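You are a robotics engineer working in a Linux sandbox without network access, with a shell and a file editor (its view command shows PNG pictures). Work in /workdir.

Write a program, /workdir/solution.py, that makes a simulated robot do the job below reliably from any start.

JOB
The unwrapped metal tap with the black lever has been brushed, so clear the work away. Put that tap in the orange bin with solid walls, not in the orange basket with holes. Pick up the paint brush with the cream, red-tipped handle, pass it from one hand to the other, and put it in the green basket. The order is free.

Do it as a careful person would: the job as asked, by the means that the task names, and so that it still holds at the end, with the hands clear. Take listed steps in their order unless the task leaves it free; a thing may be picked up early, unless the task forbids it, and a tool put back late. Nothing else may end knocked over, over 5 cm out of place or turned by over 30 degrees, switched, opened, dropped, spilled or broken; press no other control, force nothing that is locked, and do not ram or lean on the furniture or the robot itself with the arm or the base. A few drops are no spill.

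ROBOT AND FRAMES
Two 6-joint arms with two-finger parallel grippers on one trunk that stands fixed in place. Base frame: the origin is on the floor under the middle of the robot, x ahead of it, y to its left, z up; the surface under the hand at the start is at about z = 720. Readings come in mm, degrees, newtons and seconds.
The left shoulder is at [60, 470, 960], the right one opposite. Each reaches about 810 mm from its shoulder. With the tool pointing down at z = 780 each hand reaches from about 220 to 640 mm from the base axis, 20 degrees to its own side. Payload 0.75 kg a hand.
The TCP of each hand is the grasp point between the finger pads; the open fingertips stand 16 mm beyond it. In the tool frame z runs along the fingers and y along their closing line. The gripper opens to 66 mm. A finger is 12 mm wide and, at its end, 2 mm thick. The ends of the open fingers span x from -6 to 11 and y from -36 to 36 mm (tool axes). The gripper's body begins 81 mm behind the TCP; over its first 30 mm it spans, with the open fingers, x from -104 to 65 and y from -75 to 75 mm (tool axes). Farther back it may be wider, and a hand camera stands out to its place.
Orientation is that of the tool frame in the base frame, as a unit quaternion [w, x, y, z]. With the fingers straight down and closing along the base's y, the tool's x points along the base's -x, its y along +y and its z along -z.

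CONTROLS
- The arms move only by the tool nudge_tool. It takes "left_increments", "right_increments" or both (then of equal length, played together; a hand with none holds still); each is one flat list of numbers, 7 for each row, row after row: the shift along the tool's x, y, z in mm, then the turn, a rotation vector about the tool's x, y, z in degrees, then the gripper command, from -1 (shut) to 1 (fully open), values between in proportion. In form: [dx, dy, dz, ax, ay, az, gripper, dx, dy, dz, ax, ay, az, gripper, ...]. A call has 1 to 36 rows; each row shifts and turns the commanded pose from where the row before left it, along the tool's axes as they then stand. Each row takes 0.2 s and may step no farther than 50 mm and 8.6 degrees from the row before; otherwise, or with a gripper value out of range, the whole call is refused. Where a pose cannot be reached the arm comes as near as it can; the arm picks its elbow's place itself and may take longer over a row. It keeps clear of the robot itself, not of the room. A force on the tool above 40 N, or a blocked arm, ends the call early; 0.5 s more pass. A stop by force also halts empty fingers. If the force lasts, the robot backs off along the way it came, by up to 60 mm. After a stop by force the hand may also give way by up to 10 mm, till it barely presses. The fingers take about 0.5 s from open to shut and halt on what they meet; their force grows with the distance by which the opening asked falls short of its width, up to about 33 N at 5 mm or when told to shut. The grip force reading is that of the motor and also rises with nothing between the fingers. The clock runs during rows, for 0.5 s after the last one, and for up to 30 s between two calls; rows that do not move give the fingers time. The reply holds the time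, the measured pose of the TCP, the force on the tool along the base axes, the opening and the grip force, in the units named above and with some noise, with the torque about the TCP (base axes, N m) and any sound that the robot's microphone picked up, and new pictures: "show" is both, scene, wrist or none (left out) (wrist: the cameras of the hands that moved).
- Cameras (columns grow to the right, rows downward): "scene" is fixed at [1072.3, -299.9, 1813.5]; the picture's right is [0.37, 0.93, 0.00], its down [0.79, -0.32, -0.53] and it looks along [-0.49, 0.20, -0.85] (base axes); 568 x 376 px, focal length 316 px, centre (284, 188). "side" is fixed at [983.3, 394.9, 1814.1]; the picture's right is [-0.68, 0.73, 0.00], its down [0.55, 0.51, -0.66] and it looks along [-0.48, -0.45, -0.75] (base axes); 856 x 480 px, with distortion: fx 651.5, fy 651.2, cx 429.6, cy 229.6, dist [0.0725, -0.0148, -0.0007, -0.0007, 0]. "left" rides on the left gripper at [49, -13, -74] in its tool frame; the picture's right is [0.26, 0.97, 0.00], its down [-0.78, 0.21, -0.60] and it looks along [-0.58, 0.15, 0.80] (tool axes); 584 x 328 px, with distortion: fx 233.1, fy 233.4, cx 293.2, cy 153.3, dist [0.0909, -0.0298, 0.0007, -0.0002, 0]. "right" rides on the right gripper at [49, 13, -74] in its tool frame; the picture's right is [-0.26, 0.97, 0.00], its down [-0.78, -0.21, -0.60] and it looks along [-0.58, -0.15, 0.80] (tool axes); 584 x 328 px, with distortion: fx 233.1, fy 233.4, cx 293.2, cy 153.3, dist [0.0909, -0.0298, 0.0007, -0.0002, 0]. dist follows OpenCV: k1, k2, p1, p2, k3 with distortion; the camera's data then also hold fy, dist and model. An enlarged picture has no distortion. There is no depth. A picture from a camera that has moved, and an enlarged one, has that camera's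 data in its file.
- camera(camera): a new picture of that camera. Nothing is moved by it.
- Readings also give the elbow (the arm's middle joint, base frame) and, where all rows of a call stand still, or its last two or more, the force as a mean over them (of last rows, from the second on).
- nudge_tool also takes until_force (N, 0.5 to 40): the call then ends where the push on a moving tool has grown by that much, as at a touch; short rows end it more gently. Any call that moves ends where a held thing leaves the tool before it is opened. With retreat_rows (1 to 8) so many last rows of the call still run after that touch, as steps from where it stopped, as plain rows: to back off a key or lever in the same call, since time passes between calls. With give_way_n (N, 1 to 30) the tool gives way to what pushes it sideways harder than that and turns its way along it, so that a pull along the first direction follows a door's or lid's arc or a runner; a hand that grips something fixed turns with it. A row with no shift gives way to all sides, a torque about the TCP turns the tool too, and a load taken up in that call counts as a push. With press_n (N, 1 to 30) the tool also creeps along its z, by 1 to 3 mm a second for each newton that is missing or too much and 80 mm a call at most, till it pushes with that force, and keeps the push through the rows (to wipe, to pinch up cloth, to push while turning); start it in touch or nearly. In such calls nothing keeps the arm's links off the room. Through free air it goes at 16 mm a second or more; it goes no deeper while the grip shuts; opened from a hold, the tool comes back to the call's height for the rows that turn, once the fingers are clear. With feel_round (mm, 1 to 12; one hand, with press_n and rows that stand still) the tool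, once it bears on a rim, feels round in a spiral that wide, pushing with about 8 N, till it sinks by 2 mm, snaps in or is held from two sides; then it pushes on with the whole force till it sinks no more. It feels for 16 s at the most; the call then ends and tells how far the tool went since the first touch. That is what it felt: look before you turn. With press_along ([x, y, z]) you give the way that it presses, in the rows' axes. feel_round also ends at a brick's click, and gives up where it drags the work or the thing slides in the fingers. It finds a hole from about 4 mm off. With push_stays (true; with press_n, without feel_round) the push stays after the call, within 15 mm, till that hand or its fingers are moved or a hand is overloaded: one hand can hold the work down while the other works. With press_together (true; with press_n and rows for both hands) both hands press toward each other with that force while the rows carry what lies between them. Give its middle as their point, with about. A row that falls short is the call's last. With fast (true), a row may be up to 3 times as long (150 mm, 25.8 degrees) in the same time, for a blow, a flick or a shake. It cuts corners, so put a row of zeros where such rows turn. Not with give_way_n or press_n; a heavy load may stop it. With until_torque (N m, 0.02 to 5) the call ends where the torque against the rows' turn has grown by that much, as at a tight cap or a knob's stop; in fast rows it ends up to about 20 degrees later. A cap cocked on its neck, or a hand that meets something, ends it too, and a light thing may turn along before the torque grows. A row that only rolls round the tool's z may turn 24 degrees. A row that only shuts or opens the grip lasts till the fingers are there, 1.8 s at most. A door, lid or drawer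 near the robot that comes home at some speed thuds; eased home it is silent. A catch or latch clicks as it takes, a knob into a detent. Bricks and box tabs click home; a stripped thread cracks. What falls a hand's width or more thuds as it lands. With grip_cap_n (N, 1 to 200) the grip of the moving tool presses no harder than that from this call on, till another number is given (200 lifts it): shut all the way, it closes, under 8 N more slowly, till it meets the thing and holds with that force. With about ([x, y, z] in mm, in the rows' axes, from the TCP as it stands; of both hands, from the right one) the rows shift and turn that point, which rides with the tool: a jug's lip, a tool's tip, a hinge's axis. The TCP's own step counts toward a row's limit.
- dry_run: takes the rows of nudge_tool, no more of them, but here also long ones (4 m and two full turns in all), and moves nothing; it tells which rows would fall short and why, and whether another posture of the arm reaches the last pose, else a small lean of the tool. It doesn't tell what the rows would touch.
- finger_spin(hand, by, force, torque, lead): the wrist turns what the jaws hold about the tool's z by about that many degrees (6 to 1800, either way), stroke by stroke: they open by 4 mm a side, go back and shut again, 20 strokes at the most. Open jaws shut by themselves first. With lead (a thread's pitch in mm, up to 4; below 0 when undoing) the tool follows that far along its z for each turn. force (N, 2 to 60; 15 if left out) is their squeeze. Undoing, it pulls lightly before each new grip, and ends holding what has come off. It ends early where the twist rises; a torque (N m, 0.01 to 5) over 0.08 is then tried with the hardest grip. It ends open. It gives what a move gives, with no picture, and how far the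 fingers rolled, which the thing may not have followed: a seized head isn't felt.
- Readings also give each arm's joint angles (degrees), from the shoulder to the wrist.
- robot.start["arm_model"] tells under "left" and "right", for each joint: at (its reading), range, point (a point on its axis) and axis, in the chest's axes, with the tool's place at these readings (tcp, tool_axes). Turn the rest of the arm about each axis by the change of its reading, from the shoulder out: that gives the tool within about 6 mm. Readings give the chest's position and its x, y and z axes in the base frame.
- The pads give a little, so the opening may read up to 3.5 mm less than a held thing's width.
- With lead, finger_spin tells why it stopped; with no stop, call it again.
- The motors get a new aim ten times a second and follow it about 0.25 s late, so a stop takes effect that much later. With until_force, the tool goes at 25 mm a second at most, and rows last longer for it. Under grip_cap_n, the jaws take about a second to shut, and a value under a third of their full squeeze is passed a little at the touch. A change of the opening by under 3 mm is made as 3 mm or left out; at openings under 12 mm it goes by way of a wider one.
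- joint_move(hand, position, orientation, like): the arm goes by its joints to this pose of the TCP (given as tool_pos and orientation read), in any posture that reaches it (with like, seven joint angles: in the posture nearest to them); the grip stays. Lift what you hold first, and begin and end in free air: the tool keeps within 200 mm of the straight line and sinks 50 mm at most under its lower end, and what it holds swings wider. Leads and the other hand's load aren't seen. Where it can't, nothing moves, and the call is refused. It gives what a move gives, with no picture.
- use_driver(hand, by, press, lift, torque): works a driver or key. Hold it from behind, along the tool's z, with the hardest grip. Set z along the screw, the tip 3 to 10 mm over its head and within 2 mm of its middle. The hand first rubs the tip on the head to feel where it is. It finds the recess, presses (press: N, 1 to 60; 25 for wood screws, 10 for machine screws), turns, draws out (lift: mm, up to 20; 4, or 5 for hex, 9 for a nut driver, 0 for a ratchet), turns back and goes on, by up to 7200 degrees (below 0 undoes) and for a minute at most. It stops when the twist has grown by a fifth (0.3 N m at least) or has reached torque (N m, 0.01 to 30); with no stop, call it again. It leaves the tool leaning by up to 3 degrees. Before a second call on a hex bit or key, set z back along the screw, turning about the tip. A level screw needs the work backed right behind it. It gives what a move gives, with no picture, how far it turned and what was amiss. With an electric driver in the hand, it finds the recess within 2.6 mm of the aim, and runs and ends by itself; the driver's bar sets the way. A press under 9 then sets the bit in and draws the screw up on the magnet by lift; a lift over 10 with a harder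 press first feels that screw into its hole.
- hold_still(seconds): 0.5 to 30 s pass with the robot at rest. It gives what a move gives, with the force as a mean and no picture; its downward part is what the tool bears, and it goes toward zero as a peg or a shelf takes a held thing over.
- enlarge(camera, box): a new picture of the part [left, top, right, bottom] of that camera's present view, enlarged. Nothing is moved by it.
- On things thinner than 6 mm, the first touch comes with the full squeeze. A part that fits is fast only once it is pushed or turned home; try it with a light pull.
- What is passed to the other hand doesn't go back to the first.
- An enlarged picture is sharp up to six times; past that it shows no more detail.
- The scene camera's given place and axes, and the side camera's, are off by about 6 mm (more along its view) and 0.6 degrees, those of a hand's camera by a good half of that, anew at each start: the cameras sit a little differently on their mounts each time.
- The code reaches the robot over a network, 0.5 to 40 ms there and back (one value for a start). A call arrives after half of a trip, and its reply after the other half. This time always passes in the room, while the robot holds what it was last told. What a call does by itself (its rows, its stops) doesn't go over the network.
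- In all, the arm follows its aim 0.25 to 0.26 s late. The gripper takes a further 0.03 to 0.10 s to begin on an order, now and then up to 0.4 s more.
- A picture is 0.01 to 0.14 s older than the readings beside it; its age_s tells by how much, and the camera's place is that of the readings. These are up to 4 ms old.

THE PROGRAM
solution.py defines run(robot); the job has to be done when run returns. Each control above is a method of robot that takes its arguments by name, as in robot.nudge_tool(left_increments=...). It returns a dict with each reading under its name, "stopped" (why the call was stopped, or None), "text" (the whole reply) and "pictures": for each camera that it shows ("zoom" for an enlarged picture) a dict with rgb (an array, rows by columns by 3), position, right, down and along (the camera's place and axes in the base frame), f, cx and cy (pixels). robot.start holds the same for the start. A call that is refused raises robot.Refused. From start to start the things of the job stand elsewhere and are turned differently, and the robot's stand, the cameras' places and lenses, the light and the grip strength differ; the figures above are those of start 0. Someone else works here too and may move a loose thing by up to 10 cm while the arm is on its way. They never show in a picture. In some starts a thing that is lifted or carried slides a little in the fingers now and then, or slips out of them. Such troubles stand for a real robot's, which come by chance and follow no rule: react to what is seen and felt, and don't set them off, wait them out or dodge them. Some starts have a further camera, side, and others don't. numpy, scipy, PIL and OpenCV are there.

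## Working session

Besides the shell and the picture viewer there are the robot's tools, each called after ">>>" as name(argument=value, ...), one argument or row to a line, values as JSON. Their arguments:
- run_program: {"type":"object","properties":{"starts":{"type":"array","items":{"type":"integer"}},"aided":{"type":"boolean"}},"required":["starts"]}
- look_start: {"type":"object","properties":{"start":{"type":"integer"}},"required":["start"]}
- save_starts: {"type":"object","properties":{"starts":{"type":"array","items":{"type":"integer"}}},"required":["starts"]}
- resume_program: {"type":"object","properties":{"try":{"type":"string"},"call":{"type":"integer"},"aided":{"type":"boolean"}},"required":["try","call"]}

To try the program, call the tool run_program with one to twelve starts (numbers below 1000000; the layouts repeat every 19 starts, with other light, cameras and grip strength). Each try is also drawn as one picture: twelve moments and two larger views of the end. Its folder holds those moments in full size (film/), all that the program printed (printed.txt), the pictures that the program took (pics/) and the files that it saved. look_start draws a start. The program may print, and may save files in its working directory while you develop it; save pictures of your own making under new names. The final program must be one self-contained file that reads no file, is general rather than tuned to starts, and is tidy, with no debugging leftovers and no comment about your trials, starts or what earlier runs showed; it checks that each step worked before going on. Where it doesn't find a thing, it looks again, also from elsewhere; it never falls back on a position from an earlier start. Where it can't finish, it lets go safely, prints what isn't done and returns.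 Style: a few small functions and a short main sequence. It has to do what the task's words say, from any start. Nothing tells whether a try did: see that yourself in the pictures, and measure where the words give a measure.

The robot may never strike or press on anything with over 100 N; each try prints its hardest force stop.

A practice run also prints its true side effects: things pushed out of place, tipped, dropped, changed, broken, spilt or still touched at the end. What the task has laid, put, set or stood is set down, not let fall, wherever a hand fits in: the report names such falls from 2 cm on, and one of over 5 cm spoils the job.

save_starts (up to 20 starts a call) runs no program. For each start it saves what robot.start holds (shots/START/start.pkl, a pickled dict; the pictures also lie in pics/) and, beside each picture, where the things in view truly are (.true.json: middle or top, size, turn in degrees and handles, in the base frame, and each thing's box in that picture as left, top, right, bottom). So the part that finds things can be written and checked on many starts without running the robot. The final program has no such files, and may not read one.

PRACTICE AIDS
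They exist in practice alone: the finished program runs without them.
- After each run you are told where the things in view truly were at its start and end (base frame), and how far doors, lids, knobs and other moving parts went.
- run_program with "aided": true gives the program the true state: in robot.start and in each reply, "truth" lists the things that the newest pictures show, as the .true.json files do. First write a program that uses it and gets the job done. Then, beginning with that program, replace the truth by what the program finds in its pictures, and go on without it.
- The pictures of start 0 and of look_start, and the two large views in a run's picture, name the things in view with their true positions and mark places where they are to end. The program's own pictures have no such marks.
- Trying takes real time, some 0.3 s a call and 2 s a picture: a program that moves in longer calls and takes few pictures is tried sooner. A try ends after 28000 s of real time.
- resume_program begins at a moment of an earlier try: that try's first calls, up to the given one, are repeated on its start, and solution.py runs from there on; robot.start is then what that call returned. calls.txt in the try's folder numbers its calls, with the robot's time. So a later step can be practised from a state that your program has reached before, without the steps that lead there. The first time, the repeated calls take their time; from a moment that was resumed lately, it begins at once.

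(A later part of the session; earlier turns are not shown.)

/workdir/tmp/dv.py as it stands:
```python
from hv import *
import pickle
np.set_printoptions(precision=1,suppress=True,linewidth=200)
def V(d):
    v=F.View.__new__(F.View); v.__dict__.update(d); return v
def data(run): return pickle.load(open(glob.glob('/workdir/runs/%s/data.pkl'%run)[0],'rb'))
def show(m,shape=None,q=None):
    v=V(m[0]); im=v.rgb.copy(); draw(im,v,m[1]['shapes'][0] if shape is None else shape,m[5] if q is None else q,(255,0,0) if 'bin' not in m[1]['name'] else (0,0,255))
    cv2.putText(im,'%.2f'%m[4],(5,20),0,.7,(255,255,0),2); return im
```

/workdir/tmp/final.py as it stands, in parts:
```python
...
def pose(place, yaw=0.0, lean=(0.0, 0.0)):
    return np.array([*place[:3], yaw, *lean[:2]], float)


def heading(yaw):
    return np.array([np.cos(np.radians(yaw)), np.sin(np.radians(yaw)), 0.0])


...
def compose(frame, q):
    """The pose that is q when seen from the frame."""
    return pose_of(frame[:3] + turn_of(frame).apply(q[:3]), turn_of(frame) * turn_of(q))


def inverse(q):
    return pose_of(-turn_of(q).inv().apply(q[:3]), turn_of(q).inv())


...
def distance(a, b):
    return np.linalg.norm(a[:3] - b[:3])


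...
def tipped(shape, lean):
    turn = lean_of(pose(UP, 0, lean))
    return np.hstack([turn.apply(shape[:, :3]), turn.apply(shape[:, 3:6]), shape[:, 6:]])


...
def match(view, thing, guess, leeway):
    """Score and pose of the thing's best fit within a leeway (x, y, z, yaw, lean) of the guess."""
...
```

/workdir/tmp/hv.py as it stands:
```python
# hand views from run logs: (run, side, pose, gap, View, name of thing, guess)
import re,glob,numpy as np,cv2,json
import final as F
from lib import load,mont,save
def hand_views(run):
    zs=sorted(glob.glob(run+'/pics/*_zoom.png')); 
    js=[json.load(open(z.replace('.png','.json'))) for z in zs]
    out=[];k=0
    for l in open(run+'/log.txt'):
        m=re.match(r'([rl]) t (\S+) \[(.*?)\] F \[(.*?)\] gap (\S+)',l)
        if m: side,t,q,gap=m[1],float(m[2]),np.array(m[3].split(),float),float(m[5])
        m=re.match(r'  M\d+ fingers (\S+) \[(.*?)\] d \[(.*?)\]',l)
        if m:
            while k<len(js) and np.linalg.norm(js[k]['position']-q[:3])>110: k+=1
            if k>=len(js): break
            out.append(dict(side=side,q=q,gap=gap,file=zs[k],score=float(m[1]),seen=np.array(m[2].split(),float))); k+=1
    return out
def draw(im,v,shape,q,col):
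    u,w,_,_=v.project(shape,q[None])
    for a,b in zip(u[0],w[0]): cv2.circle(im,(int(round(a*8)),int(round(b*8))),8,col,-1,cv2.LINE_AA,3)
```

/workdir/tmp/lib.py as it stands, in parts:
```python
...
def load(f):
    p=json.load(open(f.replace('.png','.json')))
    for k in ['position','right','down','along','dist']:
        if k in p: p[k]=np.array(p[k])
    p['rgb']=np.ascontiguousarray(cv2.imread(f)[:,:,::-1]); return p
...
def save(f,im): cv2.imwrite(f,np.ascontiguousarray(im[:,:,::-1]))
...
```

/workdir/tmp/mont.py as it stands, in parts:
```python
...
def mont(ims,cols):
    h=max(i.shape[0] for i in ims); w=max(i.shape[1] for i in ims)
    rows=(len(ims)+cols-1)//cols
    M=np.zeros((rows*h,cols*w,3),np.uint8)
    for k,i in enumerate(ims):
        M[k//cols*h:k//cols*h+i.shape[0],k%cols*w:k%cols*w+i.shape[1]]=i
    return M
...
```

>>> run_program(
  starts=[68,69,70,71,72,73,74,75],
)

```text
start 68: the program ran to its end; ended at 178 s after 139 calls; force stops 0; side effects: none; picture: runs/011_start68/film.png
truly, at the start (base frame, mm): black-lever tap middle [397.0, -224.0, 733.0], turned 78.0 degrees; parts bin middle [773.0, -335.0, 887.0], turned -93.0 degrees; paint brush middle [366.0, -13.0, 726.0], turned -141.0 degrees; plastic basket middle [394.0, 319.0, 769.0], turned -174.0 degrees; black-lever tap handle middle [359.0, -198.0, 729.0], turned to 0.0 degrees (shut 0.0, open 90.0)
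truly, at the end (base frame, mm): black-lever tap middle [736.0, -330.0, 852.0], turned 2.0 degrees; parts bin middle [773.0, -335.0, 887.0], turned -93.0 degrees; paint brush middle [395.0, 320.0, 729.0], turned 93.0 degrees; plastic basket middle [394.0, 319.0, 769.0], turned -174.0 degrees; ball valve middle [388.0, -460.0, 738.0], turned -90.0 degrees; ball valve handle middle [418.0, -460.0, 730.0], turned to 0.0 degrees (shut 0.0, open 90.0); hinge leaf middle [680.0, -308.0, 839.0], turned to -0.0 degrees (shut 0.0, open 175.0); butt hinge middle [701.0, -309.0, 840.0], turned -93.0 degrees; small bag of hinges middle [699.0, -319.0, 833.0]; tap flange middle [700.0, -359.0, 825.0], turned -87.0 degrees; butt hinge middle [701.0, -309.0, 836.0], turned -92.0 degrees; butt hinge middle [704.0, -309.0, 831.0], turned -92.0 degrees
truly, parts that move: black-lever tap handle turns from 0 (shut) to 90 (open) degrees: 0 at the start, 0 to 0.1 on the way, 0.1 at the end; ball valve handle turns from 0 (shut) to 90 (open) degrees: 0 at the start, 0 to 0 on the way, 0 at the end; hinge leaf turns from 0 (shut) to 175 (open) degrees: -0 at the start, -0 to -0 on the way, -0 at the end; long-lever tap handle turns from 0 (shut) to 90 (open) degrees: 0 at the start, 0 to 0.2 on the way, 0.2 at the end; valve box lid turns from 0 (shut) to 170 (open) degrees: -0 at the start, -0 to -0 on the way, -0 at the end

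start 69: the program ran to its end; ended at 194 s after 145 calls; force stops 0; side effects: none; picture: runs/011_start69/film.png
truly, at the start (base frame, mm): black-lever tap middle [339.0, -314.0, 733.0], turned -170.0 degrees; parts bin middle [773.0, -285.0, 887.0], turned -93.0 degrees; paint brush middle [398.0, -16.0, 726.0], turned -131.0 degrees; plastic basket middle [389.0, 288.0, 769.0], turned 5.0 degrees; black-lever tap handle middle [329.0, -359.0, 729.0], turned to 0.0 degrees (shut 0.0, open 90.0)
truly, at the end (base frame, mm): black-lever tap middle [739.0, -280.0, 852.0], turned 2.0 degrees; parts bin middle [773.0, -285.0, 887.0], turned -93.0 degrees; paint brush middle [383.0, 299.0, 729.0], turned 98.0 degrees; plastic basket middle [389.0, 288.0, 769.0], turned 5.0 degrees; ball valve middle [388.0, -410.0, 738.0], turned -90.0 degrees; ball valve handle middle [418.0, -410.0, 730.0], turned to 0.0 degrees (shut 0.0, open 90.0); hinge leaf middle [681.0, -261.0, 841.0], turned to -0.0 degrees (shut 0.0, open 175.0); sleeved blue-sticker tap middle [699.0, -460.0, 837.0], turned 91.0 degrees; tap flange middle [699.0, -313.0, 825.0], turned -88.0 degrees; small bag of hinges middle [697.0, -273.0, 833.0]
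truly, parts that move: black-lever tap handle turns from 0 (shut) to 90 (open) degrees: 0 at the start, 0 to 0.2 on the way, 0.2 at the end; ball valve handle turns from 0 (shut) to 90 (open) degrees: 0 at the start, 0 to 0 on the way, 0 at the end; hinge leaf turns from 0 (shut) to 175 (open) degrees: -0 at the start, -0 to -0 on the way, -0 at the end; long-lever tap handle turns from 0 (shut) to 90 (open) degrees: 0 at the start, 0 to 0.4 on the way, 0.4 at the end; hinge leaf turns from 0 (shut) to 175 (open) degrees: -0 at the start, -0 to -0 on the way, -0 at the end; hinge leaf turns from 0 (shut) to 175 (open) degrees: 0 at the start, 0 to 0 on the way, 0 at the end; valve box lid turns from 0 (shut) to 170 (open) degrees: -0 at the start, -0 to -0 on the way, -0 at the end

start 70: the program ran to its end; ended at 185 s after 143 calls; force stops 0; side effects: none; picture: runs/011_start70/film.png
truly, at the start (base frame, mm): black-lever tap middle [445.0, -302.0, 733.0], turned 88.0 degrees; parts bin middle [773.0, -335.0, 887.0], turned -93.0 degrees; paint brush middle [427.0, -106.0, 726.0], turned 46.0 degrees; plastic basket middle [398.0, 281.0, 769.0], turned -169.0 degrees; black-lever tap handle middle [403.0, -283.0, 729.0], turned to 0.0 degrees (shut 0.0, open 90.0)
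truly, at the end (base frame, mm): black-lever tap middle [734.0, -363.0, 845.0], turned -14.0 degrees; parts bin middle [774.0, -335.0, 887.0], turned -93.0 degrees; paint brush middle [385.0, 282.0, 729.0], turned 100.0 degrees; plastic basket middle [398.0, 281.0, 769.0], turned -169.0 degrees; ball valve middle [388.0, -460.0, 738.0], turned -90.0 degrees; ball valve handle middle [418.0, -460.0, 730.0], turned to 0.0 degrees (shut 0.0, open 90.0); hinge leaf middle [681.0, -314.0, 838.0], turned to -0.0 degrees (shut 0.0, open 175.0); small bag of hinges middle [697.0, -326.0, 833.0]; tap flange middle [696.0, -366.0, 826.0], turned -90.0 degrees; butt hinge middle [702.0, -316.0, 840.0], turned -95.0 degrees
truly, parts that move: black-lever tap handle turns from 0 (shut) to 90 (open) degrees: 0 at the start, 0 to 0 on the way, -0 at the end; ball valve handle turns from 0 (shut) to 90 (open) degrees: 0 at the start, 0 to 0 on the way, 0 at the end; hinge leaf turns from 0 (shut) to 175 (open) degrees: -0 at the start, -0 to -0 on the way, -0 at the end; hinge leaf turns from 0 (shut) to 175 (open) degrees: -0 at the start, -0 to -0 on the way, -0 at the end; hinge leaf turns from 0 (shut) to 175 (open) degrees: 0 at the start, 0 to 0 on the way, 0 at the end; long-lever tap handle turns from 0 (shut) to 90 (open) degrees: 0 at the start, 0 to 0.1 on the way, 0.1 at the end; hinge leaf turns from 0 (shut) to 175 (open) degrees: -0 at the start, -0 to -0 on the way, -0 at the end; hinge leaf turns from 0 (shut) to 175 (open) degrees: -0 at the start, -0 to -0 on the way, -0 at the end

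start 71: the program ran to its end; ended at 191 s after 141 calls; force stops 0; side effects: none; picture: runs/011_start71/film.png
truly, at the start (base frame, mm): black-lever tap middle [405.0, -247.0, 733.0], turned 126.0 degrees; parts bin middle [773.0, -335.0, 887.0], turned -93.0 degrees; paint brush middle [404.0, -29.0, 726.0], turned 57.0 degrees; plastic basket middle [397.0, 263.0, 769.0], turned 167.0 degrees; black-lever tap handle middle [360.0, -259.0, 729.0], turned to 0.0 degrees (shut 0.0, open 90.0)
truly, at the end (base frame, mm): black-lever tap middle [727.0, -362.0, 844.0], turned -15.0 degrees; parts bin middle [774.0, -335.0, 887.0], turned -93.0 degrees; paint brush middle [389.0, 272.0, 729.0], turned 75.0 degrees; plastic basket middle [397.0, 263.0, 769.0], turned 167.0 degrees; ball valve middle [388.0, -460.0, 738.0], turned -90.0 degrees; ball valve handle middle [418.0, -460.0, 730.0], turned to 0.0 degrees (shut 0.0, open 90.0); hinge leaf middle [681.0, -312.0, 840.0], turned to -0.0 degrees (shut 0.0, open 175.0); small bag of hinges middle [696.0, -325.0, 833.0]; tap flange middle [697.0, -364.0, 826.0], turned -87.0 degrees; butt hinge middle [702.0, -314.0, 840.0], turned -95.0 degrees; butt hinge middle [702.0, -313.0, 836.0], turned -94.0 degrees; butt hinge middle [705.0, -313.0, 831.0], turned -94.0 degrees
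truly, parts that move: black-lever tap handle turns from 0 (shut) to 90 (open) degrees: 0 at the start, 0 to 0 on the way, 0 at the end; ball valve handle turns from 0 (shut) to 90 (open) degrees: 0 at the start, 0 to 0 on the way, 0 at the end; hinge leaf turns from 0 (shut) to 175 (open) degrees: -0 at the start, -0 to -0 on the way, -0 at the end; hinge leaf turns from 0 (shut) to 175 (open) degrees: -0 at the start, -0 to -0 on the way, -0 at the end; hinge leaf turns from 0 (shut) to 175 (open) degrees: 0 at the start, 0 to 0 on the way, 0 at the end; long-lever tap handle turns from 0 (shut) to 90 (open) degrees: 0 at the start, 0 to 0.1 on the way, 0.1 at the end; hinge leaf turns from 0 (shut) to 175 (open) degrees: -0 at the start, -0 to -0 on the way, -0 at the end; hinge leaf turns from 0 (shut) to 175 (open) degrees: -0 at the start, -0 to -0 on the way, -0 at the end

start 72: the program ran to its end; ended at 590 s after 322 calls; force stops 0; side effects: none; picture: runs/011_start72/film.png
truly, at the start (base frame, mm): black-lever tap middle [330.0, -240.0, 733.0], turned -18.0 degrees; parts bin middle [773.0, -334.0, 887.0], turned -93.0 degrees; paint brush middle [339.0, -48.0, 726.0], turned 63.0 degrees; plastic basket middle [397.0, 247.0, 769.0], turned 169.0 degrees; black-lever tap handle middle [360.0, -205.0, 729.0], turned to 0.0 degrees (shut 0.0, open 90.0)
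truly, at the end (base frame, mm): black-lever tap middle [724.0, -365.0, 839.0], turned -9.0 degrees; parts bin middle [773.0, -334.0, 887.0], turned -93.0 degrees; paint brush middle [415.0, 251.0, 729.0], turned 80.0 degrees; plastic basket middle [397.0, 247.0, 769.0], turned 169.0 degrees; ball valve middle [388.0, -460.0, 738.0], turned -90.0 degrees; ball valve handle middle [418.0, -460.0, 730.0], turned to 0.0 degrees (shut 0.0, open 90.0); hinge leaf middle [680.0, -306.0, 839.0], turned to -0.0 degrees (shut 0.0, open 175.0); tap flange middle [696.0, -357.0, 825.0], turned -94.0 degrees; butt hinge middle [701.0, -308.0, 840.0], turned -96.0 degrees; small bag of hinges middle [697.0, -318.0, 832.0]
truly, parts that move: black-lever tap handle turns from 0 (shut) to 90 (open) degrees: 0 at the start, 0 to 0 on the way, 0 at the end; ball valve handle turns from 0 (shut) to 90 (open) degrees: 0 at the start, 0 to 0 on the way, 0 at the end; hinge leaf turns from 0 (shut) to 175 (open) degrees: -0 at the start, -0 to -0 on the way, -0 at the end; long-lever tap handle turns from 0 (shut) to 90 (open) degrees: 0 at the start, 0 to 0.1 on the way, 0.1 at the end; hinge leaf turns from 0 (shut) to 175 (open) degrees: -0 at the start, -0 to -0 on the way, -0 at the end; hinge leaf turns from 0 (shut) to 175 (open) degrees: 0 at the start, 0 to 0 on the way, 0 at the end; valve box lid turns from 0 (shut) to 170 (open) degrees: -0 at the start, -0 to -0 on the way, -0 at the end
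NOT DONE: the tap is in the orange bin (the tap is nowhere to be seen within reach)

start 73: the program ran to its end; ended at 180 s after 136 calls; force stops 0; side effects: none; picture: runs/011_start73/film.png
truly, at the start (base frame, mm): black-lever tap middle [449.0, -315.0, 733.0], turned 56.0 degrees; parts bin middle [773.0, -334.0, 887.0], turned -93.0 degrees; paint brush middle [362.0, -39.0, 726.0], turned 54.0 degrees; plastic basket middle [389.0, 388.0, 769.0], turned -171.0 degrees; black-lever tap handle middle [423.0, -276.0, 729.0], turned to 0.0 degrees (shut 0.0, open 90.0)
truly, at the end (base frame, mm): black-lever tap middle [733.0, -330.0, 853.0], turned 6.0 degrees; parts bin middle [773.0, -334.0, 887.0], turned -93.0 degrees; paint brush middle [384.0, 386.0, 729.0], turned 97.0 degrees; plastic basket middle [389.0, 388.0, 769.0], turned -171.0 degrees; ball valve middle [388.0, -460.0, 738.0], turned -90.0 degrees; ball valve handle middle [418.0, -460.0, 730.0], turned to 0.0 degrees (shut 0.0, open 90.0); hinge leaf middle [679.0, -311.0, 838.0], turned to -0.0 degrees (shut 0.0, open 175.0); tap flange middle [696.0, -364.0, 826.0], turned -90.0 degrees; butt hinge middle [700.0, -313.0, 841.0], turned -94.0 degrees; small bag of hinges middle [698.0, -323.0, 832.0]; butt hinge middle [701.0, -313.0, 837.0], turned -93.0 degrees; butt hinge middle [705.0, -313.0, 831.0], turned -93.0 degrees
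truly, parts that move: black-lever tap handle turns from 0 (shut) to 90 (open) degrees: 0 at the start, 0 to 0 on the way, 0 at the end; ball valve handle turns from 0 (shut) to 90 (open) degrees: 0 at the start, 0 to 0 on the way, 0 at the end; hinge leaf turns from 0 (shut) to 175 (open) degrees: -0 at the start, -0 to -0 on the way, -0 at the end; long-lever tap handle turns from 0 (shut) to 90 (open) degrees: 0 at the start, 0 to 0.1 on the way, 0.1 at the end; valve box lid turns from 0 (shut) to 170 (open) degrees: -0 at the start, -0 to -0 on the way, -0 at the end

start 74: the program ran to its end; ended at 881 s after 476 calls; force stops 0; side effects: none; picture: runs/011_start74/film.png
truly, at the start (base frame, mm): black-lever tap middle [322.0, -290.0, 734.0], turned 131.0 degrees; parts bin middle [773.0, -285.0, 887.0], turned -93.0 degrees; paint brush middle [370.0, -88.0, 726.0], turned -54.0 degrees; plastic basket middle [394.0, 334.0, 769.0], turned -3.0 degrees; black-lever tap handle middle [278.0, -305.0, 729.0], turned to -0.0 degrees (shut 0.0, open 90.0)
truly, at the end (base frame, mm): black-lever tap middle [724.0, -309.0, 846.0], turned -20.0 degrees; parts bin middle [773.0, -285.0, 887.0], turned -93.0 degrees; paint brush middle [383.0, 345.0, 729.0], turned 87.0 degrees; plastic basket middle [393.0, 334.0, 769.0], turned -3.0 degrees; ball valve middle [388.0, -410.0, 738.0], turned -90.0 degrees; ball valve handle middle [418.0, -410.0, 730.0], turned to 0.0 degrees (shut 0.0, open 90.0); hinge leaf middle [680.0, -257.0, 840.0], turned to -0.0 degrees (shut 0.0, open 175.0); sleeved blue-sticker tap middle [699.0, -460.0, 837.0], turned 91.0 degrees; tap flange middle [697.0, -312.0, 826.0], turned -90.0 degrees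; small bag of hinges middle [696.0, -271.0, 834.0]; butt hinge middle [701.0, -259.0, 840.0], turned -95.0 degrees
truly, parts that move: black-lever tap handle turns from 0 (shut) to 90 (open) degrees: -0 at the start, -0 to -0 on the way, 0 at the end; ball valve handle turns from 0 (shut) to 90 (open) degrees: 0 at the start, 0 to 0 on the way, 0 at the end; hinge leaf turns from 0 (shut) to 175 (open) degrees: -0 at the start, -0 to -0 on the way, -0 at the end; hinge leaf turns from 0 (shut) to 175 (open) degrees: -0 at the start, -0 to -0 on the way, -0 at the end; hinge leaf turns from 0 (shut) to 175 (open) degrees: -0 at the start, -0 to -0 on the way, -0 at the end; long-lever tap handle turns from 0 (shut) to 90 (open) degrees: 0 at the start, 0 to 0.1 on the way, 0.1 at the end; hinge leaf turns from 0 (shut) to 175 (open) degrees: -0 at the start, -0 to -0 on the way, -0 at the end; hinge leaf turns from 0 (shut) to 175 (open) degrees: -0 at the start, -0 to -0 on the way, -0 at the end
NOT DONE: the tap is in the orange bin (the tap is nowhere to be seen within reach)

start 75: the program ran to its end; ended at 178 s after 140 calls; force stops 0; side effects: none; picture: runs/011_start75/film.png
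truly, at the start (base frame, mm): black-lever tap middle [414.0, -275.0, 733.0], turned -128.0 degrees; parts bin middle [773.0, -335.0, 887.0], turned -93.0 degrees; paint brush middle [368.0, -126.0, 726.0], turned -175.0 degrees; plastic basket middle [388.0, 332.0, 769.0], turned -171.0 degrees
truly, at the end (base frame, mm): black-lever tap middle [726.0, -367.0, 838.0], turned -3.0 degrees; parts bin middle [773.0, -335.0, 887.0], turned -93.0 degrees; paint brush middle [370.0, 339.0, 729.0], turned 99.0 degrees; plastic basket middle [386.0, 332.0, 769.0], turned -171.0 degrees; ball valve middle [388.0, -460.0, 738.0], turned -90.0 degrees; ball valve handle middle [418.0, -460.0, 730.0], turned to 0.0 degrees (shut 0.0, open 90.0); hinge leaf middle [679.0, -308.0, 834.0], turned to -0.0 degrees (shut 0.0, open 175.0); butt hinge middle [699.0, -309.0, 842.0], turned -93.0 degrees; tap flange middle [699.0, -358.0, 825.0], turned -88.0 degrees; small bag of hinges middle [698.0, -319.0, 832.0]; butt hinge middle [701.0, -309.0, 838.0], turned -93.0 degrees; butt hinge middle [705.0, -308.0, 832.0], turned -93.0 degrees
truly, parts that move: ball valve handle turns from 0 (shut) to 90 (open) degrees: 0 at the start, 0 to 0 on the way, 0 at the end; black-lever tap handle turns from 0 (shut) to 90 (open) degrees: 0 at the start, 0 to 0.2 on the way, 0.2 at the end; hinge leaf turns from 0 (shut) to 175 (open) degrees: -0 at the start, -0 to -0 on the way, -0 at the end; long-lever tap handle turns from 0 (shut) to 90 (open) degrees: 0 at the start, 0 to 0.1 on the way, 0.1 at the end; hinge leaf turns from 0 (shut) to 175 (open) degrees: -0 at the start, -0 to -0 on the way, -0 at the end; hinge leaf turns from 0 (shut) to 175 (open) degrees: 0 at the start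, 0 to 0 on the way, 0 at the end; valve box lid turns from 0 (shut) to 170 (open) degrees: -0 at the start, -0 to -0 on the way, -0 at the end
```

```bash
cd /workdir/tmp; cat > t13.py <<'E'
from dv import *
P={}
for s in range(68,76):
    d=data('011_start%d'%s)
    i=[k for k,m in enumerate(d) if m[1]['sure']==9]; j=[k for k,m in enumerate(d) if m[1]['name']=='tap' and m[1]['sure']<.4]
    P[s]=d[i[0]],d[j[0]]
    if __name__=='__main__':
        print(s,'neg tap %.2f holed %.2f'%(d[i[0]][4],d[i[1]][4]),'pos',['%.2f'%d[k][4] for k in j],F.compose(F.inverse(d[j[0]][2]),d[j[0]][5]), 'table', ['%.2f'%m[4] for m in d[i[1]+1:j[0]] if m[1]['name']=='tap'])
        if s in(72,74): print('   false hand looks',sorted(['%.2f'%m[4] for m in d[j[-1]+1:] if m[1]['name']=='tap' and m[3][0]==55])[::-1])
if __name__=='__main__': save('a8.png',mont([show(P[s][k]) for s,k in ((72,0),(72,1),(74,1),(70,1),(75,1),(68,1))],3))
E
python3 t13.py
```

```text
68 neg tap 0.25 holed 1.01 pos ['0.40'] [-9.4  3.9 -0.8  6.9 -8.7  1.4] table ['0.61', '0.58', '0.57']
69 neg tap 0.29 holed 0.96 pos ['0.43'] [ -4.5   4.6 -10.8   7.7  -8.1   0.1] table ['0.56', '0.60', '0.67']
70 neg tap 0.29 holed 0.96 pos ['0.40', '0.41'] [ -3.7 -34.4   3.6 -11.9  -0.9  13.8] table ['0.62', '0.58', '0.63']
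71 neg tap 0.26 holed 0.94 pos ['0.46'] [ -8.3 -27.3  -0.9 -14.4   0.6  22. ] table ['0.62', '0.54', '0.61']
72 neg tap 0.26 holed 1.05 pos ['0.29'] [20.5 -1.2 13.9 -7.5 -3.  -4.8] table ['0.61', '0.59', '0.64']
   false hand looks ['0.37', '0.35', '0.34', '0.33', '0.32', '0.25', '0.25', '0.25', '0.25', '0.24', '0.24', '0.24', '0.23', '0.23', '0.21', '0.19', '0.17', '0.17', '0.16']
73 neg tap 0.28 holed 0.95 pos ['0.39', '0.35'] [-5.2  1.9  4.6 11.8 10.1 -7.6] table ['0.58', '0.61', '0.73']
74 neg tap 0.29 holed 0.97 pos ['0.32'] [-10.1  -7.9  -0.3  -4.4   5.4   4.1] table ['0.44', '0.28', '0.43', '0.38', '0.26', '0.39', '0.41', '0.43', '0.28', '0.44', '0.26', '0.42', '0.26', '0.45', '0.29', '0.47', '0.22', '0.38', '0.26', '0.63', '0.61', '0.61']
   false hand looks ['0.34', '0.34', '0.34', '0.33', '0.31', '0.31', '0.30', '0.30', '0.30', '0.30', '0.30', '0.30', '0.29', '0.29', '0.29', '0.29', '0.28', '0.28', '0.28', '0.27', '0.27', '0.25', '0.25', '0.24', '0.23', '0.23', '0.23', '0.22', '0.22', '0.21', '0.20', '0.20', '0.17', '0.17']
75 neg tap 0.25 holed 0.97 pos ['0.45'] [ -3.7 -27.4 -11.1  -1.9  -1.5  17.9] table ['0.46', '0.52', '0.57']
```

View /workdir/tmp/a8.png

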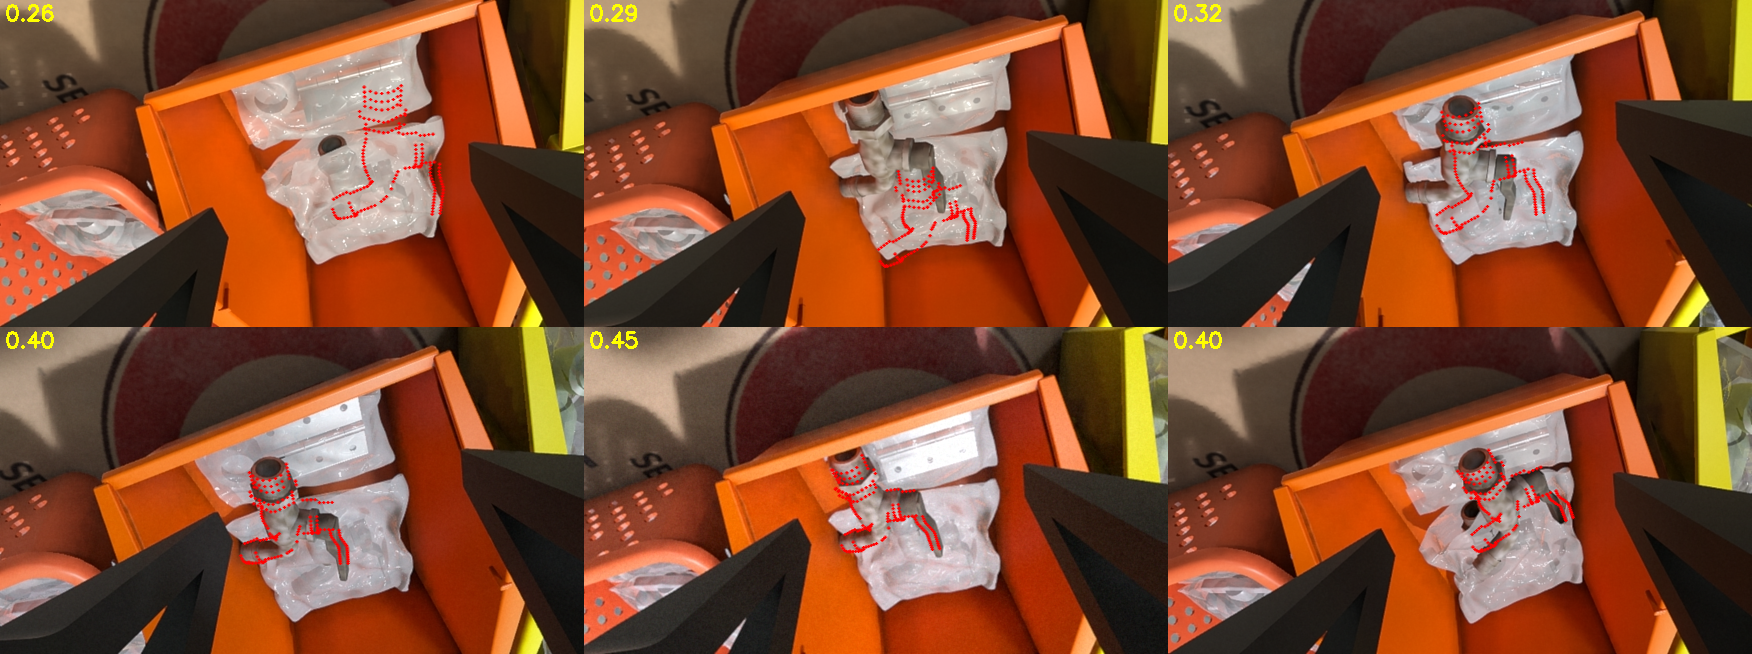

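```bash
cd /workdir/tmp; grep "^  M" ../runs/011_start74/log.txt | sed -n '8,30p' | sed 's/ d \[.*\] / /; s/  */ /g' | cut -c1-130; for s in 010_start6{3,5,2,7} 011_start{68..75}; do grep -B3 -m1 "gap 4[67]\..*q \[4" ../runs/$s/log.txt | grep "^r" | head -1 | cut -c1-90; done; cat > t14.py <<'E'
from dv import *
d=data('011_start74')
save('a9.png',mont([show(d[k]) for k in (7,9,26)],3))
E
python3 t14.py
```

```text
 M7 orange bin 0.97 [ 223.6 3. -104.5 -2.1 -7.2 -3. ] 1.2s f 241 (110, 110, 25, 25, 20)
 M8 tap 0.44 [ 379.4 -379.6 735.3 165.7 -4.1 -0.3] 3.1s f 1743 (155, 125, 15, 180, 8)
 M9 tap 0.28 [ 57.6 38.1 -174.4 25.9 -0.5 -3.2] 1.5s f 369 (55, 55, 25, 25, 20)
 M10 tap 0.43 [ 379.4 -379.6 735.3 165.7 -4.2 -0.3] 2.7s f 1743 (155, 125, 15, 180, 8)
 M11 tap 0.38 [ 350.6 -193.5 728. 151.7 0.7 4.1] 2.7s f 1483 (155, 125, 15, 180, 8)
 M12 tap 0.26 [ 121.7 -27.9 -156.5 -4.3 -3.1 -12.6] 1.4s f 363 (55, 55, 25, 25, 20)
 M13 tap 0.39 [ 350.7 -186.9 733.4 149.7 -1. 2. ] 2.4s f 1483 (155, 125, 15, 180, 8)
 M14 tap 0.41 [ 379.4 -382.4 733.6 165. -5.7 1.6] 2.5s f 1901 (155, 125, 15, 180, 8)
 M15 tap 0.43 [ 378.9 -355.9 753.5 165.1 -5.5 1.2] 2.7s f 1449 (170, 125, 60, 180, 24)
 M16 tap 0.28 [ 77.2 -1. -166.3 13.2 2.1 -19.6] 1.4s f 373 (55, 55, 25, 25, 20)
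 M17 tap 0.44 [ 372.9 -320.2 780.8 177. -0.6 3.3] 2.5s f 1449 (170, 125, 60, 180, 24)
 M18 tap 0.26 [ 60.1 32. -156.5 4.3 -5.8 4.9] 1.3s f 370 (55, 55, 25, 25, 20)
 M19 tap 0.42 [ 362.4 -137.3 784.3 144.7 -2.5 20.9] 2.7s f 1234 (170, 125, 60, 180, 24)
 M20 tap 0.26 [ 80.9 -71.5 -164.2 -27. 15.7 14.3] 1.1s f 356 (55, 55, 25, 25, 20)
 M21 tap 0.45 [ 355.6 -172. 750.9 133.7 -6.3 21. ] 2.8s f 1234 (170, 125, 60, 180, 24)
 M22 tap 0.29 [ -1.6 -89.6 -131.4 -13.5 4.7 -4.1] 1.1s f 356 (55, 55, 25, 25, 20)
 M23 tap 0.47 [ 389.7 -613.9 762.4 -44.2 -0.4 22.6] 2.5s f 1661 (170, 125, 60, 180, 24)
 M24 tap 0.22 [ 54.6 -75.4 -167.8 -8.8 -19.1 20.3] 1.1s f 369 (55, 55, 25, 25, 20)
 M25 tap 0.38 [ 381.2 -543.2 800.5 -40.6 -8.1 16.6] 2.2s f 1661 (170, 125, 60, 180, 24)
 M26 tap 0.26 [ 81.3 -69.8 -155.7 -26.1 2.1 9.1] 1.1s f 367 (55, 55, 25, 25, 20)
 M27 tap 0.63 [ 306.2 -296.3 736.1 129.7 -3.1 -0. ] 2.3s f 1609 (155, 125, 15, 180, 8)
 M28 tap 0.61 [ 56.9 -31.4 -158. -2.7 2.1 4.1] 1.1s f 364 (55, 55, 25, 25, 20)
 M29 tap 0.61 [ 31.1 4.8 -54.2 -0.4 1.6 2.8] 1.1s f 308 (22, 22, 14, 12, 12)
r t 50.8 [ 700.3 -335.1  860.4   -5.1   25.6   -1.9] F [-9.3 -3.4  7.2] gap 25.2 q [46.6 -
r t 60.4 [ 702.2 -335.8  856.5   -4.5   26.7   -1.5] F [1.3 0.8 7.6] gap 25.1 q [48.2 -9.6
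r t 55.2 [ 699.5 -332.   866.4   -4.8   24.8   -2.1] F [27.8  7.4  5.2] gap 25.1 q [44.  -
r t 63.2 [ 701.9 -332.7  858.3   -3.5   25.7   -1.4] F [12.7  4.   5.4] gap 25.2 q [45.9 -
r t 61.3 [ 708.1 -332.7  870.5   -4.5   26.3   -1.7] F [2.9 1.1 7.7] gap 25.1 q [41.9 -9.2
r t 58.3 [ 700.3 -329.3  861.1   -3.4   25.    -1.3] F [27.4  6.9  2.6] gap 25.1 q [44.5 -
```

View /workdir/tmp/a9.png

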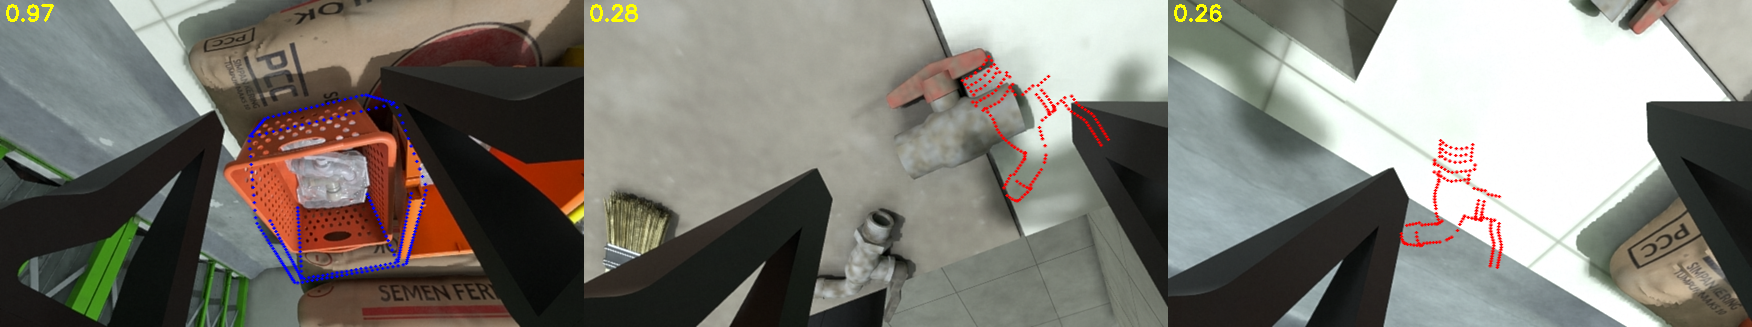

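```bash
cd /workdir/tmp; cat > t14.py <<'E'
from dv import *
d=data('011_start74')
m=list(d[8]); v=V(m[0]); print(v.eye)
m[4],m[5]=F.match(v,F.TAP,F.pose((318,-295,733),130),(30,30,15,10,8)); print(m[4:])
save('a9.png',mont([show(d[8]),show(m),show(d[27])],3))
E
python3 t14.py;  for s in 010_start6{3,5,2,7} 011_start{68..75}; do grep -m1 "^r t .*\[ [67][0-9][0-9].*gap 4[67]" ../runs/$s/log.txt | cut -c1-90; done
```

```text
[ 355.4  839.  1686.5]
[np.float64(0.2622998788044189), array([ 327.8, -309.4,  733.4,  135.7,    3.3,   -0.9])]
r t 52.8 [ 700.1 -335.2  860.2   -5.4   25.6   -1.9] F [-18.9  -6.    3.8] gap 47.0 q [46.
r t 62.9 [ 702.3 -336.7  855.8   -4.5   26.8   -1.6] F [-13.   -4.   -2.3] gap 47.1 q [48.
r t 57.1 [ 703.5 -338.7  855.5   -5.2   26.8   -2.1] F [12.2  2.3  0.8] gap 47.3 q [ 47.6 
r t 57.2 [ 698.7 -332.1  866.3   -4.9   24.6   -2.1] F [-4.8 -1.6 -1.8] gap 47.1 q [44.2 -
r t 65.2 [ 701.6 -333.7  858.    -3.5   25.6   -1.6] F [14.4  2.7  2.4] gap 47.2 q [45.9 -
r t 77.6 [ 705.6 -285.5  854.8   -4.3   28.    -1. ] F [-0.6 -0.4 -0.4] gap 47.1 q [ 39.5 
r t 63.4 [ 708.1 -332.9  870.2   -4.4   26.4   -1.7] F [9.1 3.  6.3] gap 47.0 q [41.9 -9.3
r t 68.9 [ 704.3 -335.8  860.4   -5.2   26.6   -2.4] F [14.7  2.8  2. ] gap 47.0 q [ 46.1 
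r t 64.0 [ 701.4 -351.8  853.3   -7.9   26.    -3.3] F [5.4 0.2 3.5] gap 47.0 q [ 48.8 -10
r t 60.4 [ 698.7 -329.6  861.3   -3.5   24.7   -1.6] F [-12.6  -3.8  -3.8] gap 47.1 q [44.
r t 181.5 [ 700.2 -295.7  856.1   -7.2   25.9   -2.8] F [-32.7 -11.5   0.4] gap 47.0 q [ 3
r t 68.2 [ 699.9 -345.6  859.7   -7.8   25.5   -3.5] F [-7.  -2.2 -0.6] gap 47.0 q [ 47.3 
```

View /workdir/tmp/a9.png

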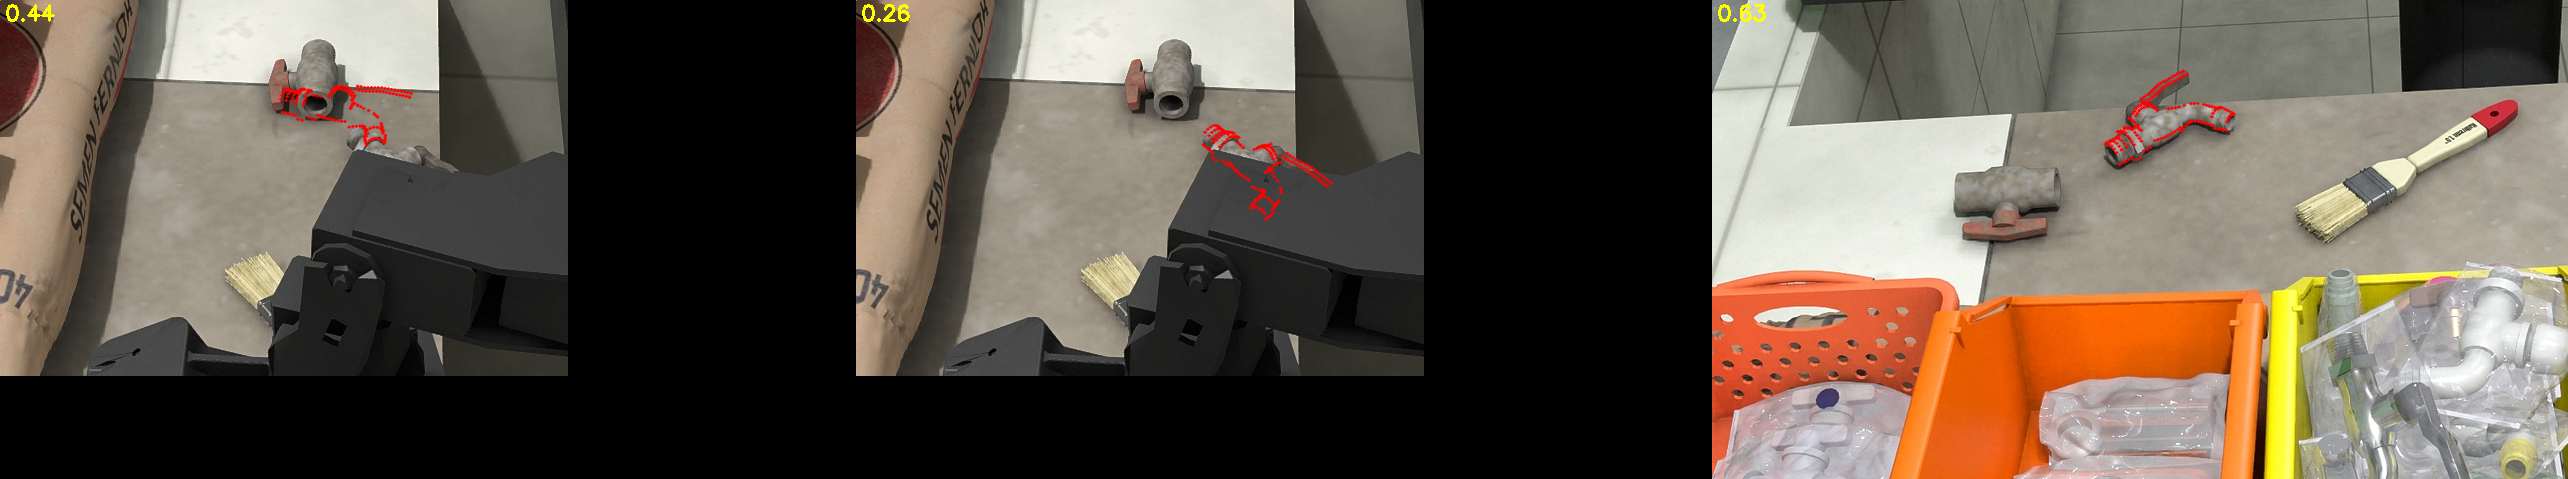

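```bash
cd /workdir/tmp; cat > t15.py <<'E'
from t13 import *
for L in ((45,45,20,25,45),(40,45,15,25,50)):
    print(L)
    for s,(n,p) in P.items():
        print(s,*['%.2f'%F.match(V(m[0]),F.TAP,F.compose(m[2],F.pose((-5,-8,-3))),L)[0] for m in (n,n,p,p,p)],end=' | ')
    for s,k in ((63,10),(65,10),(62,10),(67,14)):
        m=data('010_start%d'%s)[k]; print(s,*['%.2f'%F.match(V(m[0]),F.TAP,F.compose(m[2],F.pose((-5,-8,-3))),L)[0] for _ in range(3)],end=' | ')
    print()
E
cat > t16.py <<'E'
from dv import *
R=np.random.default_rng(1)
for run in sorted(glob.glob('/workdir/runs/0*_start[567][0-9]')):
    try: d=pickle.load(open(run+'/data.pkl','rb'))
    except: continue
    if '009_start6' in run and run[-1] in '235': continue
    o=[]
    for T in (F.BIN,F.BASKET):
        w=[m for m in d if m[1]['name']==T.name and m[3][0]==45]; c=[m for m in d if m[1]['name']==T.name and m[3][:3]==(110,110,3)]
        if not c: continue
        s0,q=F.match(V(w[0][0]),T,w[0][2],w[0][3]); v=V(c[0][0]); o.append('| %.2f'%s0)
        for r in (35,90):
            g=q+F.pose(r*F.heading(R.uniform(0,360)),R.uniform(-10,10))
            sh,_=F.match(v,T,g,(4,4,3,2,1)); s,p=F.match(v,T,g,(110,110,3,35,1)); o.append('%.2f>%.2f e%.0f'%(sh,s,F.distance(p,q)))
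    print(run[-2:],v.eye.round(),*o)
E
python3 t15.py > o15.txt & python3 t16.py; wait; cat o15.txt
```

```text
57 [ 588. -591. 1859.] | 1.39 0.63>1.05 e4 0.11>1.05 e4 | 1.37 0.48>1.26 e3 0.27>1.29 e4
58 [ 953. -599. 1730.] | 1.29 0.38>1.15 e1 0.37>1.15 e0 | 1.29 0.35>1.08 e2 0.32>1.07 e2
59 [ 672.  900. 1544.] | 1.12 0.49>0.97 e0 0.16>0.98 e0 | 1.01 0.47>0.86 e1 0.19>0.86 e2
60 [ 838.  672. 1766.] | 1.09 0.42>0.92 e13 0.22>0.91 e14 | 1.39 0.57>1.04 e1 0.38>1.04 e1
61 [1203.  244. 1795.] | 1.13 0.51>0.96 e1 0.30>0.95 e3 | 1.14 0.60>0.85 e5 0.28>0.84 e5
64 [1300.   90. 1690.] | 1.23 0.45>1.16 e1 0.29>1.15 e0 | 1.14 0.61>1.11 e1 0.21>1.10 e2
66 [1356. -546. 1972.] | 1.44 0.67>1.28 e0 0.15>1.28 e1 | 1.13 0.37>0.95 e0 0.31>0.94 e1
62 [1200.  302. 1794.] | 1.13 0.60>1.02 e1 0.46>1.03 e2 | 1.14 0.38>0.94 e5 0.15>0.94 e5
63 [ 728.  669. 1788.] | 1.29 0.51>1.12 e0 0.40>1.14 e0 | 1.32 0.37>1.02 e9 0.23>1.06 e2
65 [1170.   96. 1818.] | 1.28 0.65>1.11 e0 0.24>1.12 e2 | 1.10 0.39>0.86 e1 0.20>0.87 e1
67 [ 994.  582. 1749.] | 1.02 0.47>0.76 e158 0.53>0.76 e160 | 1.25 0.47>0.93 e4 0.37>0.92 e4
68 [ 779. -834. 1558.] | 1.29 0.51>1.19 e1 0.44>1.21 e1 | 1.34 0.39>1.18 e1 0.65>1.18 e2
69 [ 892. -468. 1815.] | 1.39 0.60>1.35 e1 0.03>1.36 e1 | 1.41 0.30>1.17 e0 0.29>1.18 e0
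70 [1161. -404. 1706.] | 1.43 0.57>1.32 e1 0.31>1.33 e2 | 1.20 0.64>0.99 e1 0.32>0.98 e1
71 [1444. -227. 2004.] | 1.41 0.62>1.29 e1 0.31>1.27 e2 | 1.16 0.38>1.09 e2 0.21>1.10 e3
72 [ 926. -798. 1523.] | 1.25 0.56>1.14 e0 0.53>1.16 e2 | 1.18 0.53>1.12 e1 0.23>1.12 e1
73 [1156. -536. 1635.] | 1.37 0.57>1.28 e2 0.14>1.28 e3 | 1.14 0.51>0.96 e3 0.50>0.95 e1
74 [ 355.  839. 1686.] | 1.35 0.48>1.17 e3 0.42>1.16 e3 | 0.78 0.43>1.05 e7 0.36>1.06 e7
75 [1277.  421. 1622.] | 0.77 0.38>0.66 e138 0.13>0.78 e8 | 1.04 0.47>0.99 e0 0.41>1.01 e2
(45, 45, 20, 25, 45)
68 0.39 0.39 0.43 0.43 0.43 | 69 0.46 0.46 0.53 0.48 0.48 | 70 0.43 0.43 0.44 0.47 0.47 | 71 0.40 0.40 0.48 0.35 0.44 | 72 0.37 0.42 0.49 0.49 0.35 | 73 0.42 0.42 0.41 0.41 0.37 | 74 0.46 0.44 0.48 0.50 0.50 | 75 0.44 0.44 0.47 0.47 0.47 | 63 0.45 0.45 0.45 | 65 0.40 0.40 0.41 | 62 0.43 0.42 0.43 | 67 0.45 0.45 0.45 | 
(40, 45, 15, 25, 50)
68 0.42 0.42 0.40 0.42 0.45 | 69 0.42 0.45 0.58 0.58 0.58 | 70 0.49 0.49 0.52 0.57 0.55 | 71 0.46 0.46 0.46 0.46 0.46 | 72 0.43 0.43 0.50 0.50 0.50 | 73 0.44 0.46 0.48 0.48 0.48 | 74 0.45 0.43 0.48 0.48 0.48 | 75 0.44 0.44 0.49 0.47 0.47 | 63 0.47 0.46 0.46 | 65 0.44 0.44 0.44 | 62 0.43 0.48 0.48 | 67 0.46 0.46 0.46 | 
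```

```bash
cd /workdir/tmp; cat > t15.py <<'E'
import sys
from t13 import *
from dataclasses import replace
E_=F.TAP_EDGES
body=E_[(E_[:,0]<32)&(E_[:,1]>-16)&(E_[:,1]<30)]
nonoz=E_[(E_[:,1]>-18)]
mk=lambda e,rolls:replace(F.TAP,shapes=[F.tipped(e,(-6,r)) for r in rolls])
for name,T,L in [('full',mk(E_,(-15,12,36)),(35,45,15,25,14)),('nonoz',mk(nonoz,(-15,12,36)),(35,45,15,25,14)),('body',mk(body,(-15,12,36)),(35,45,15,25,14)),('full55',mk(E_,(-30,0,30)),(55,55,25,25,20))][int(sys.argv[1])::2]:
    print(name)
    for s,(n,p) in P.items():
        print(s,*['%.2f'%F.match(V(m[0]),T,F.compose(m[2],F.pose((-5,-10,-3))),L)[0] for m in (n,p,p)],end=' | ')
    for s,k in ((63,10),(65,10),(62,10),(67,14)):
        m=data('010_start%d'%s)[k]; print(s,*['%.2f'%F.match(V(m[0]),T,F.compose(m[2],F.pose((-5,-10,-3))),L)[0] for _ in range(2)],end=' | ')
    print()
E
python3 t15.py 0 > o15.txt & python3 t15.py 1; wait; cat o15.txt
```

```text
nonoz
68 0.28 0.49 0.42 | 69 0.29 0.62 0.62 | 70 0.29 0.46 0.47 | 71 0.28 0.46 0.46 | 72 0.28 0.33 0.33 | 73 0.28 0.46 0.46 | 74 0.26 0.52 0.49 | 75 0.25 0.42 0.42 | 63 0.56 0.56 | 65 0.49 0.49 | 62 0.45 0.40 | 67 0.53 0.53 | 
full55
68 0.25 0.43 0.43 | 69 0.29 0.52 0.52 | 70 0.29 0.42 0.42 | 71 0.24 0.48 0.48 | 72 0.26 0.36 0.35 | 73 0.31 0.43 0.43 | 74 0.27 0.50 0.43 | 75 0.24 0.47 0.47 | 63 0.52 0.52 | 65 0.45 0.45 | 62 0.47 0.47 | 67 0.46 0.44 | 
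full
68 0.26 0.47 0.47 | 69 0.27 0.57 0.57 | 70 0.25 0.41 0.40 | 71 0.26 0.46 0.46 | 72 0.25 0.31 0.31 | 73 0.27 0.44 0.44 | 74 0.26 0.52 0.52 | 75 0.23 0.44 0.44 | 63 0.54 0.54 | 65 0.39 0.41 | 62 0.45 0.45 | 67 0.51 0.51 | 
body
68 0.26 0.47 0.47 | 69 0.33 0.58 0.58 | 70 0.30 0.51 0.51 | 71 0.27 0.50 0.50 | 72 0.27 0.33 0.32 | 73 0.28 0.43 0.48 | 74 0.29 0.52 0.52 | 75 0.28 0.39 0.39 | 63 0.51 0.51 | 65 0.46 0.46 | 62 0.47 0.47 | 67 0.52 0.52 | 
```

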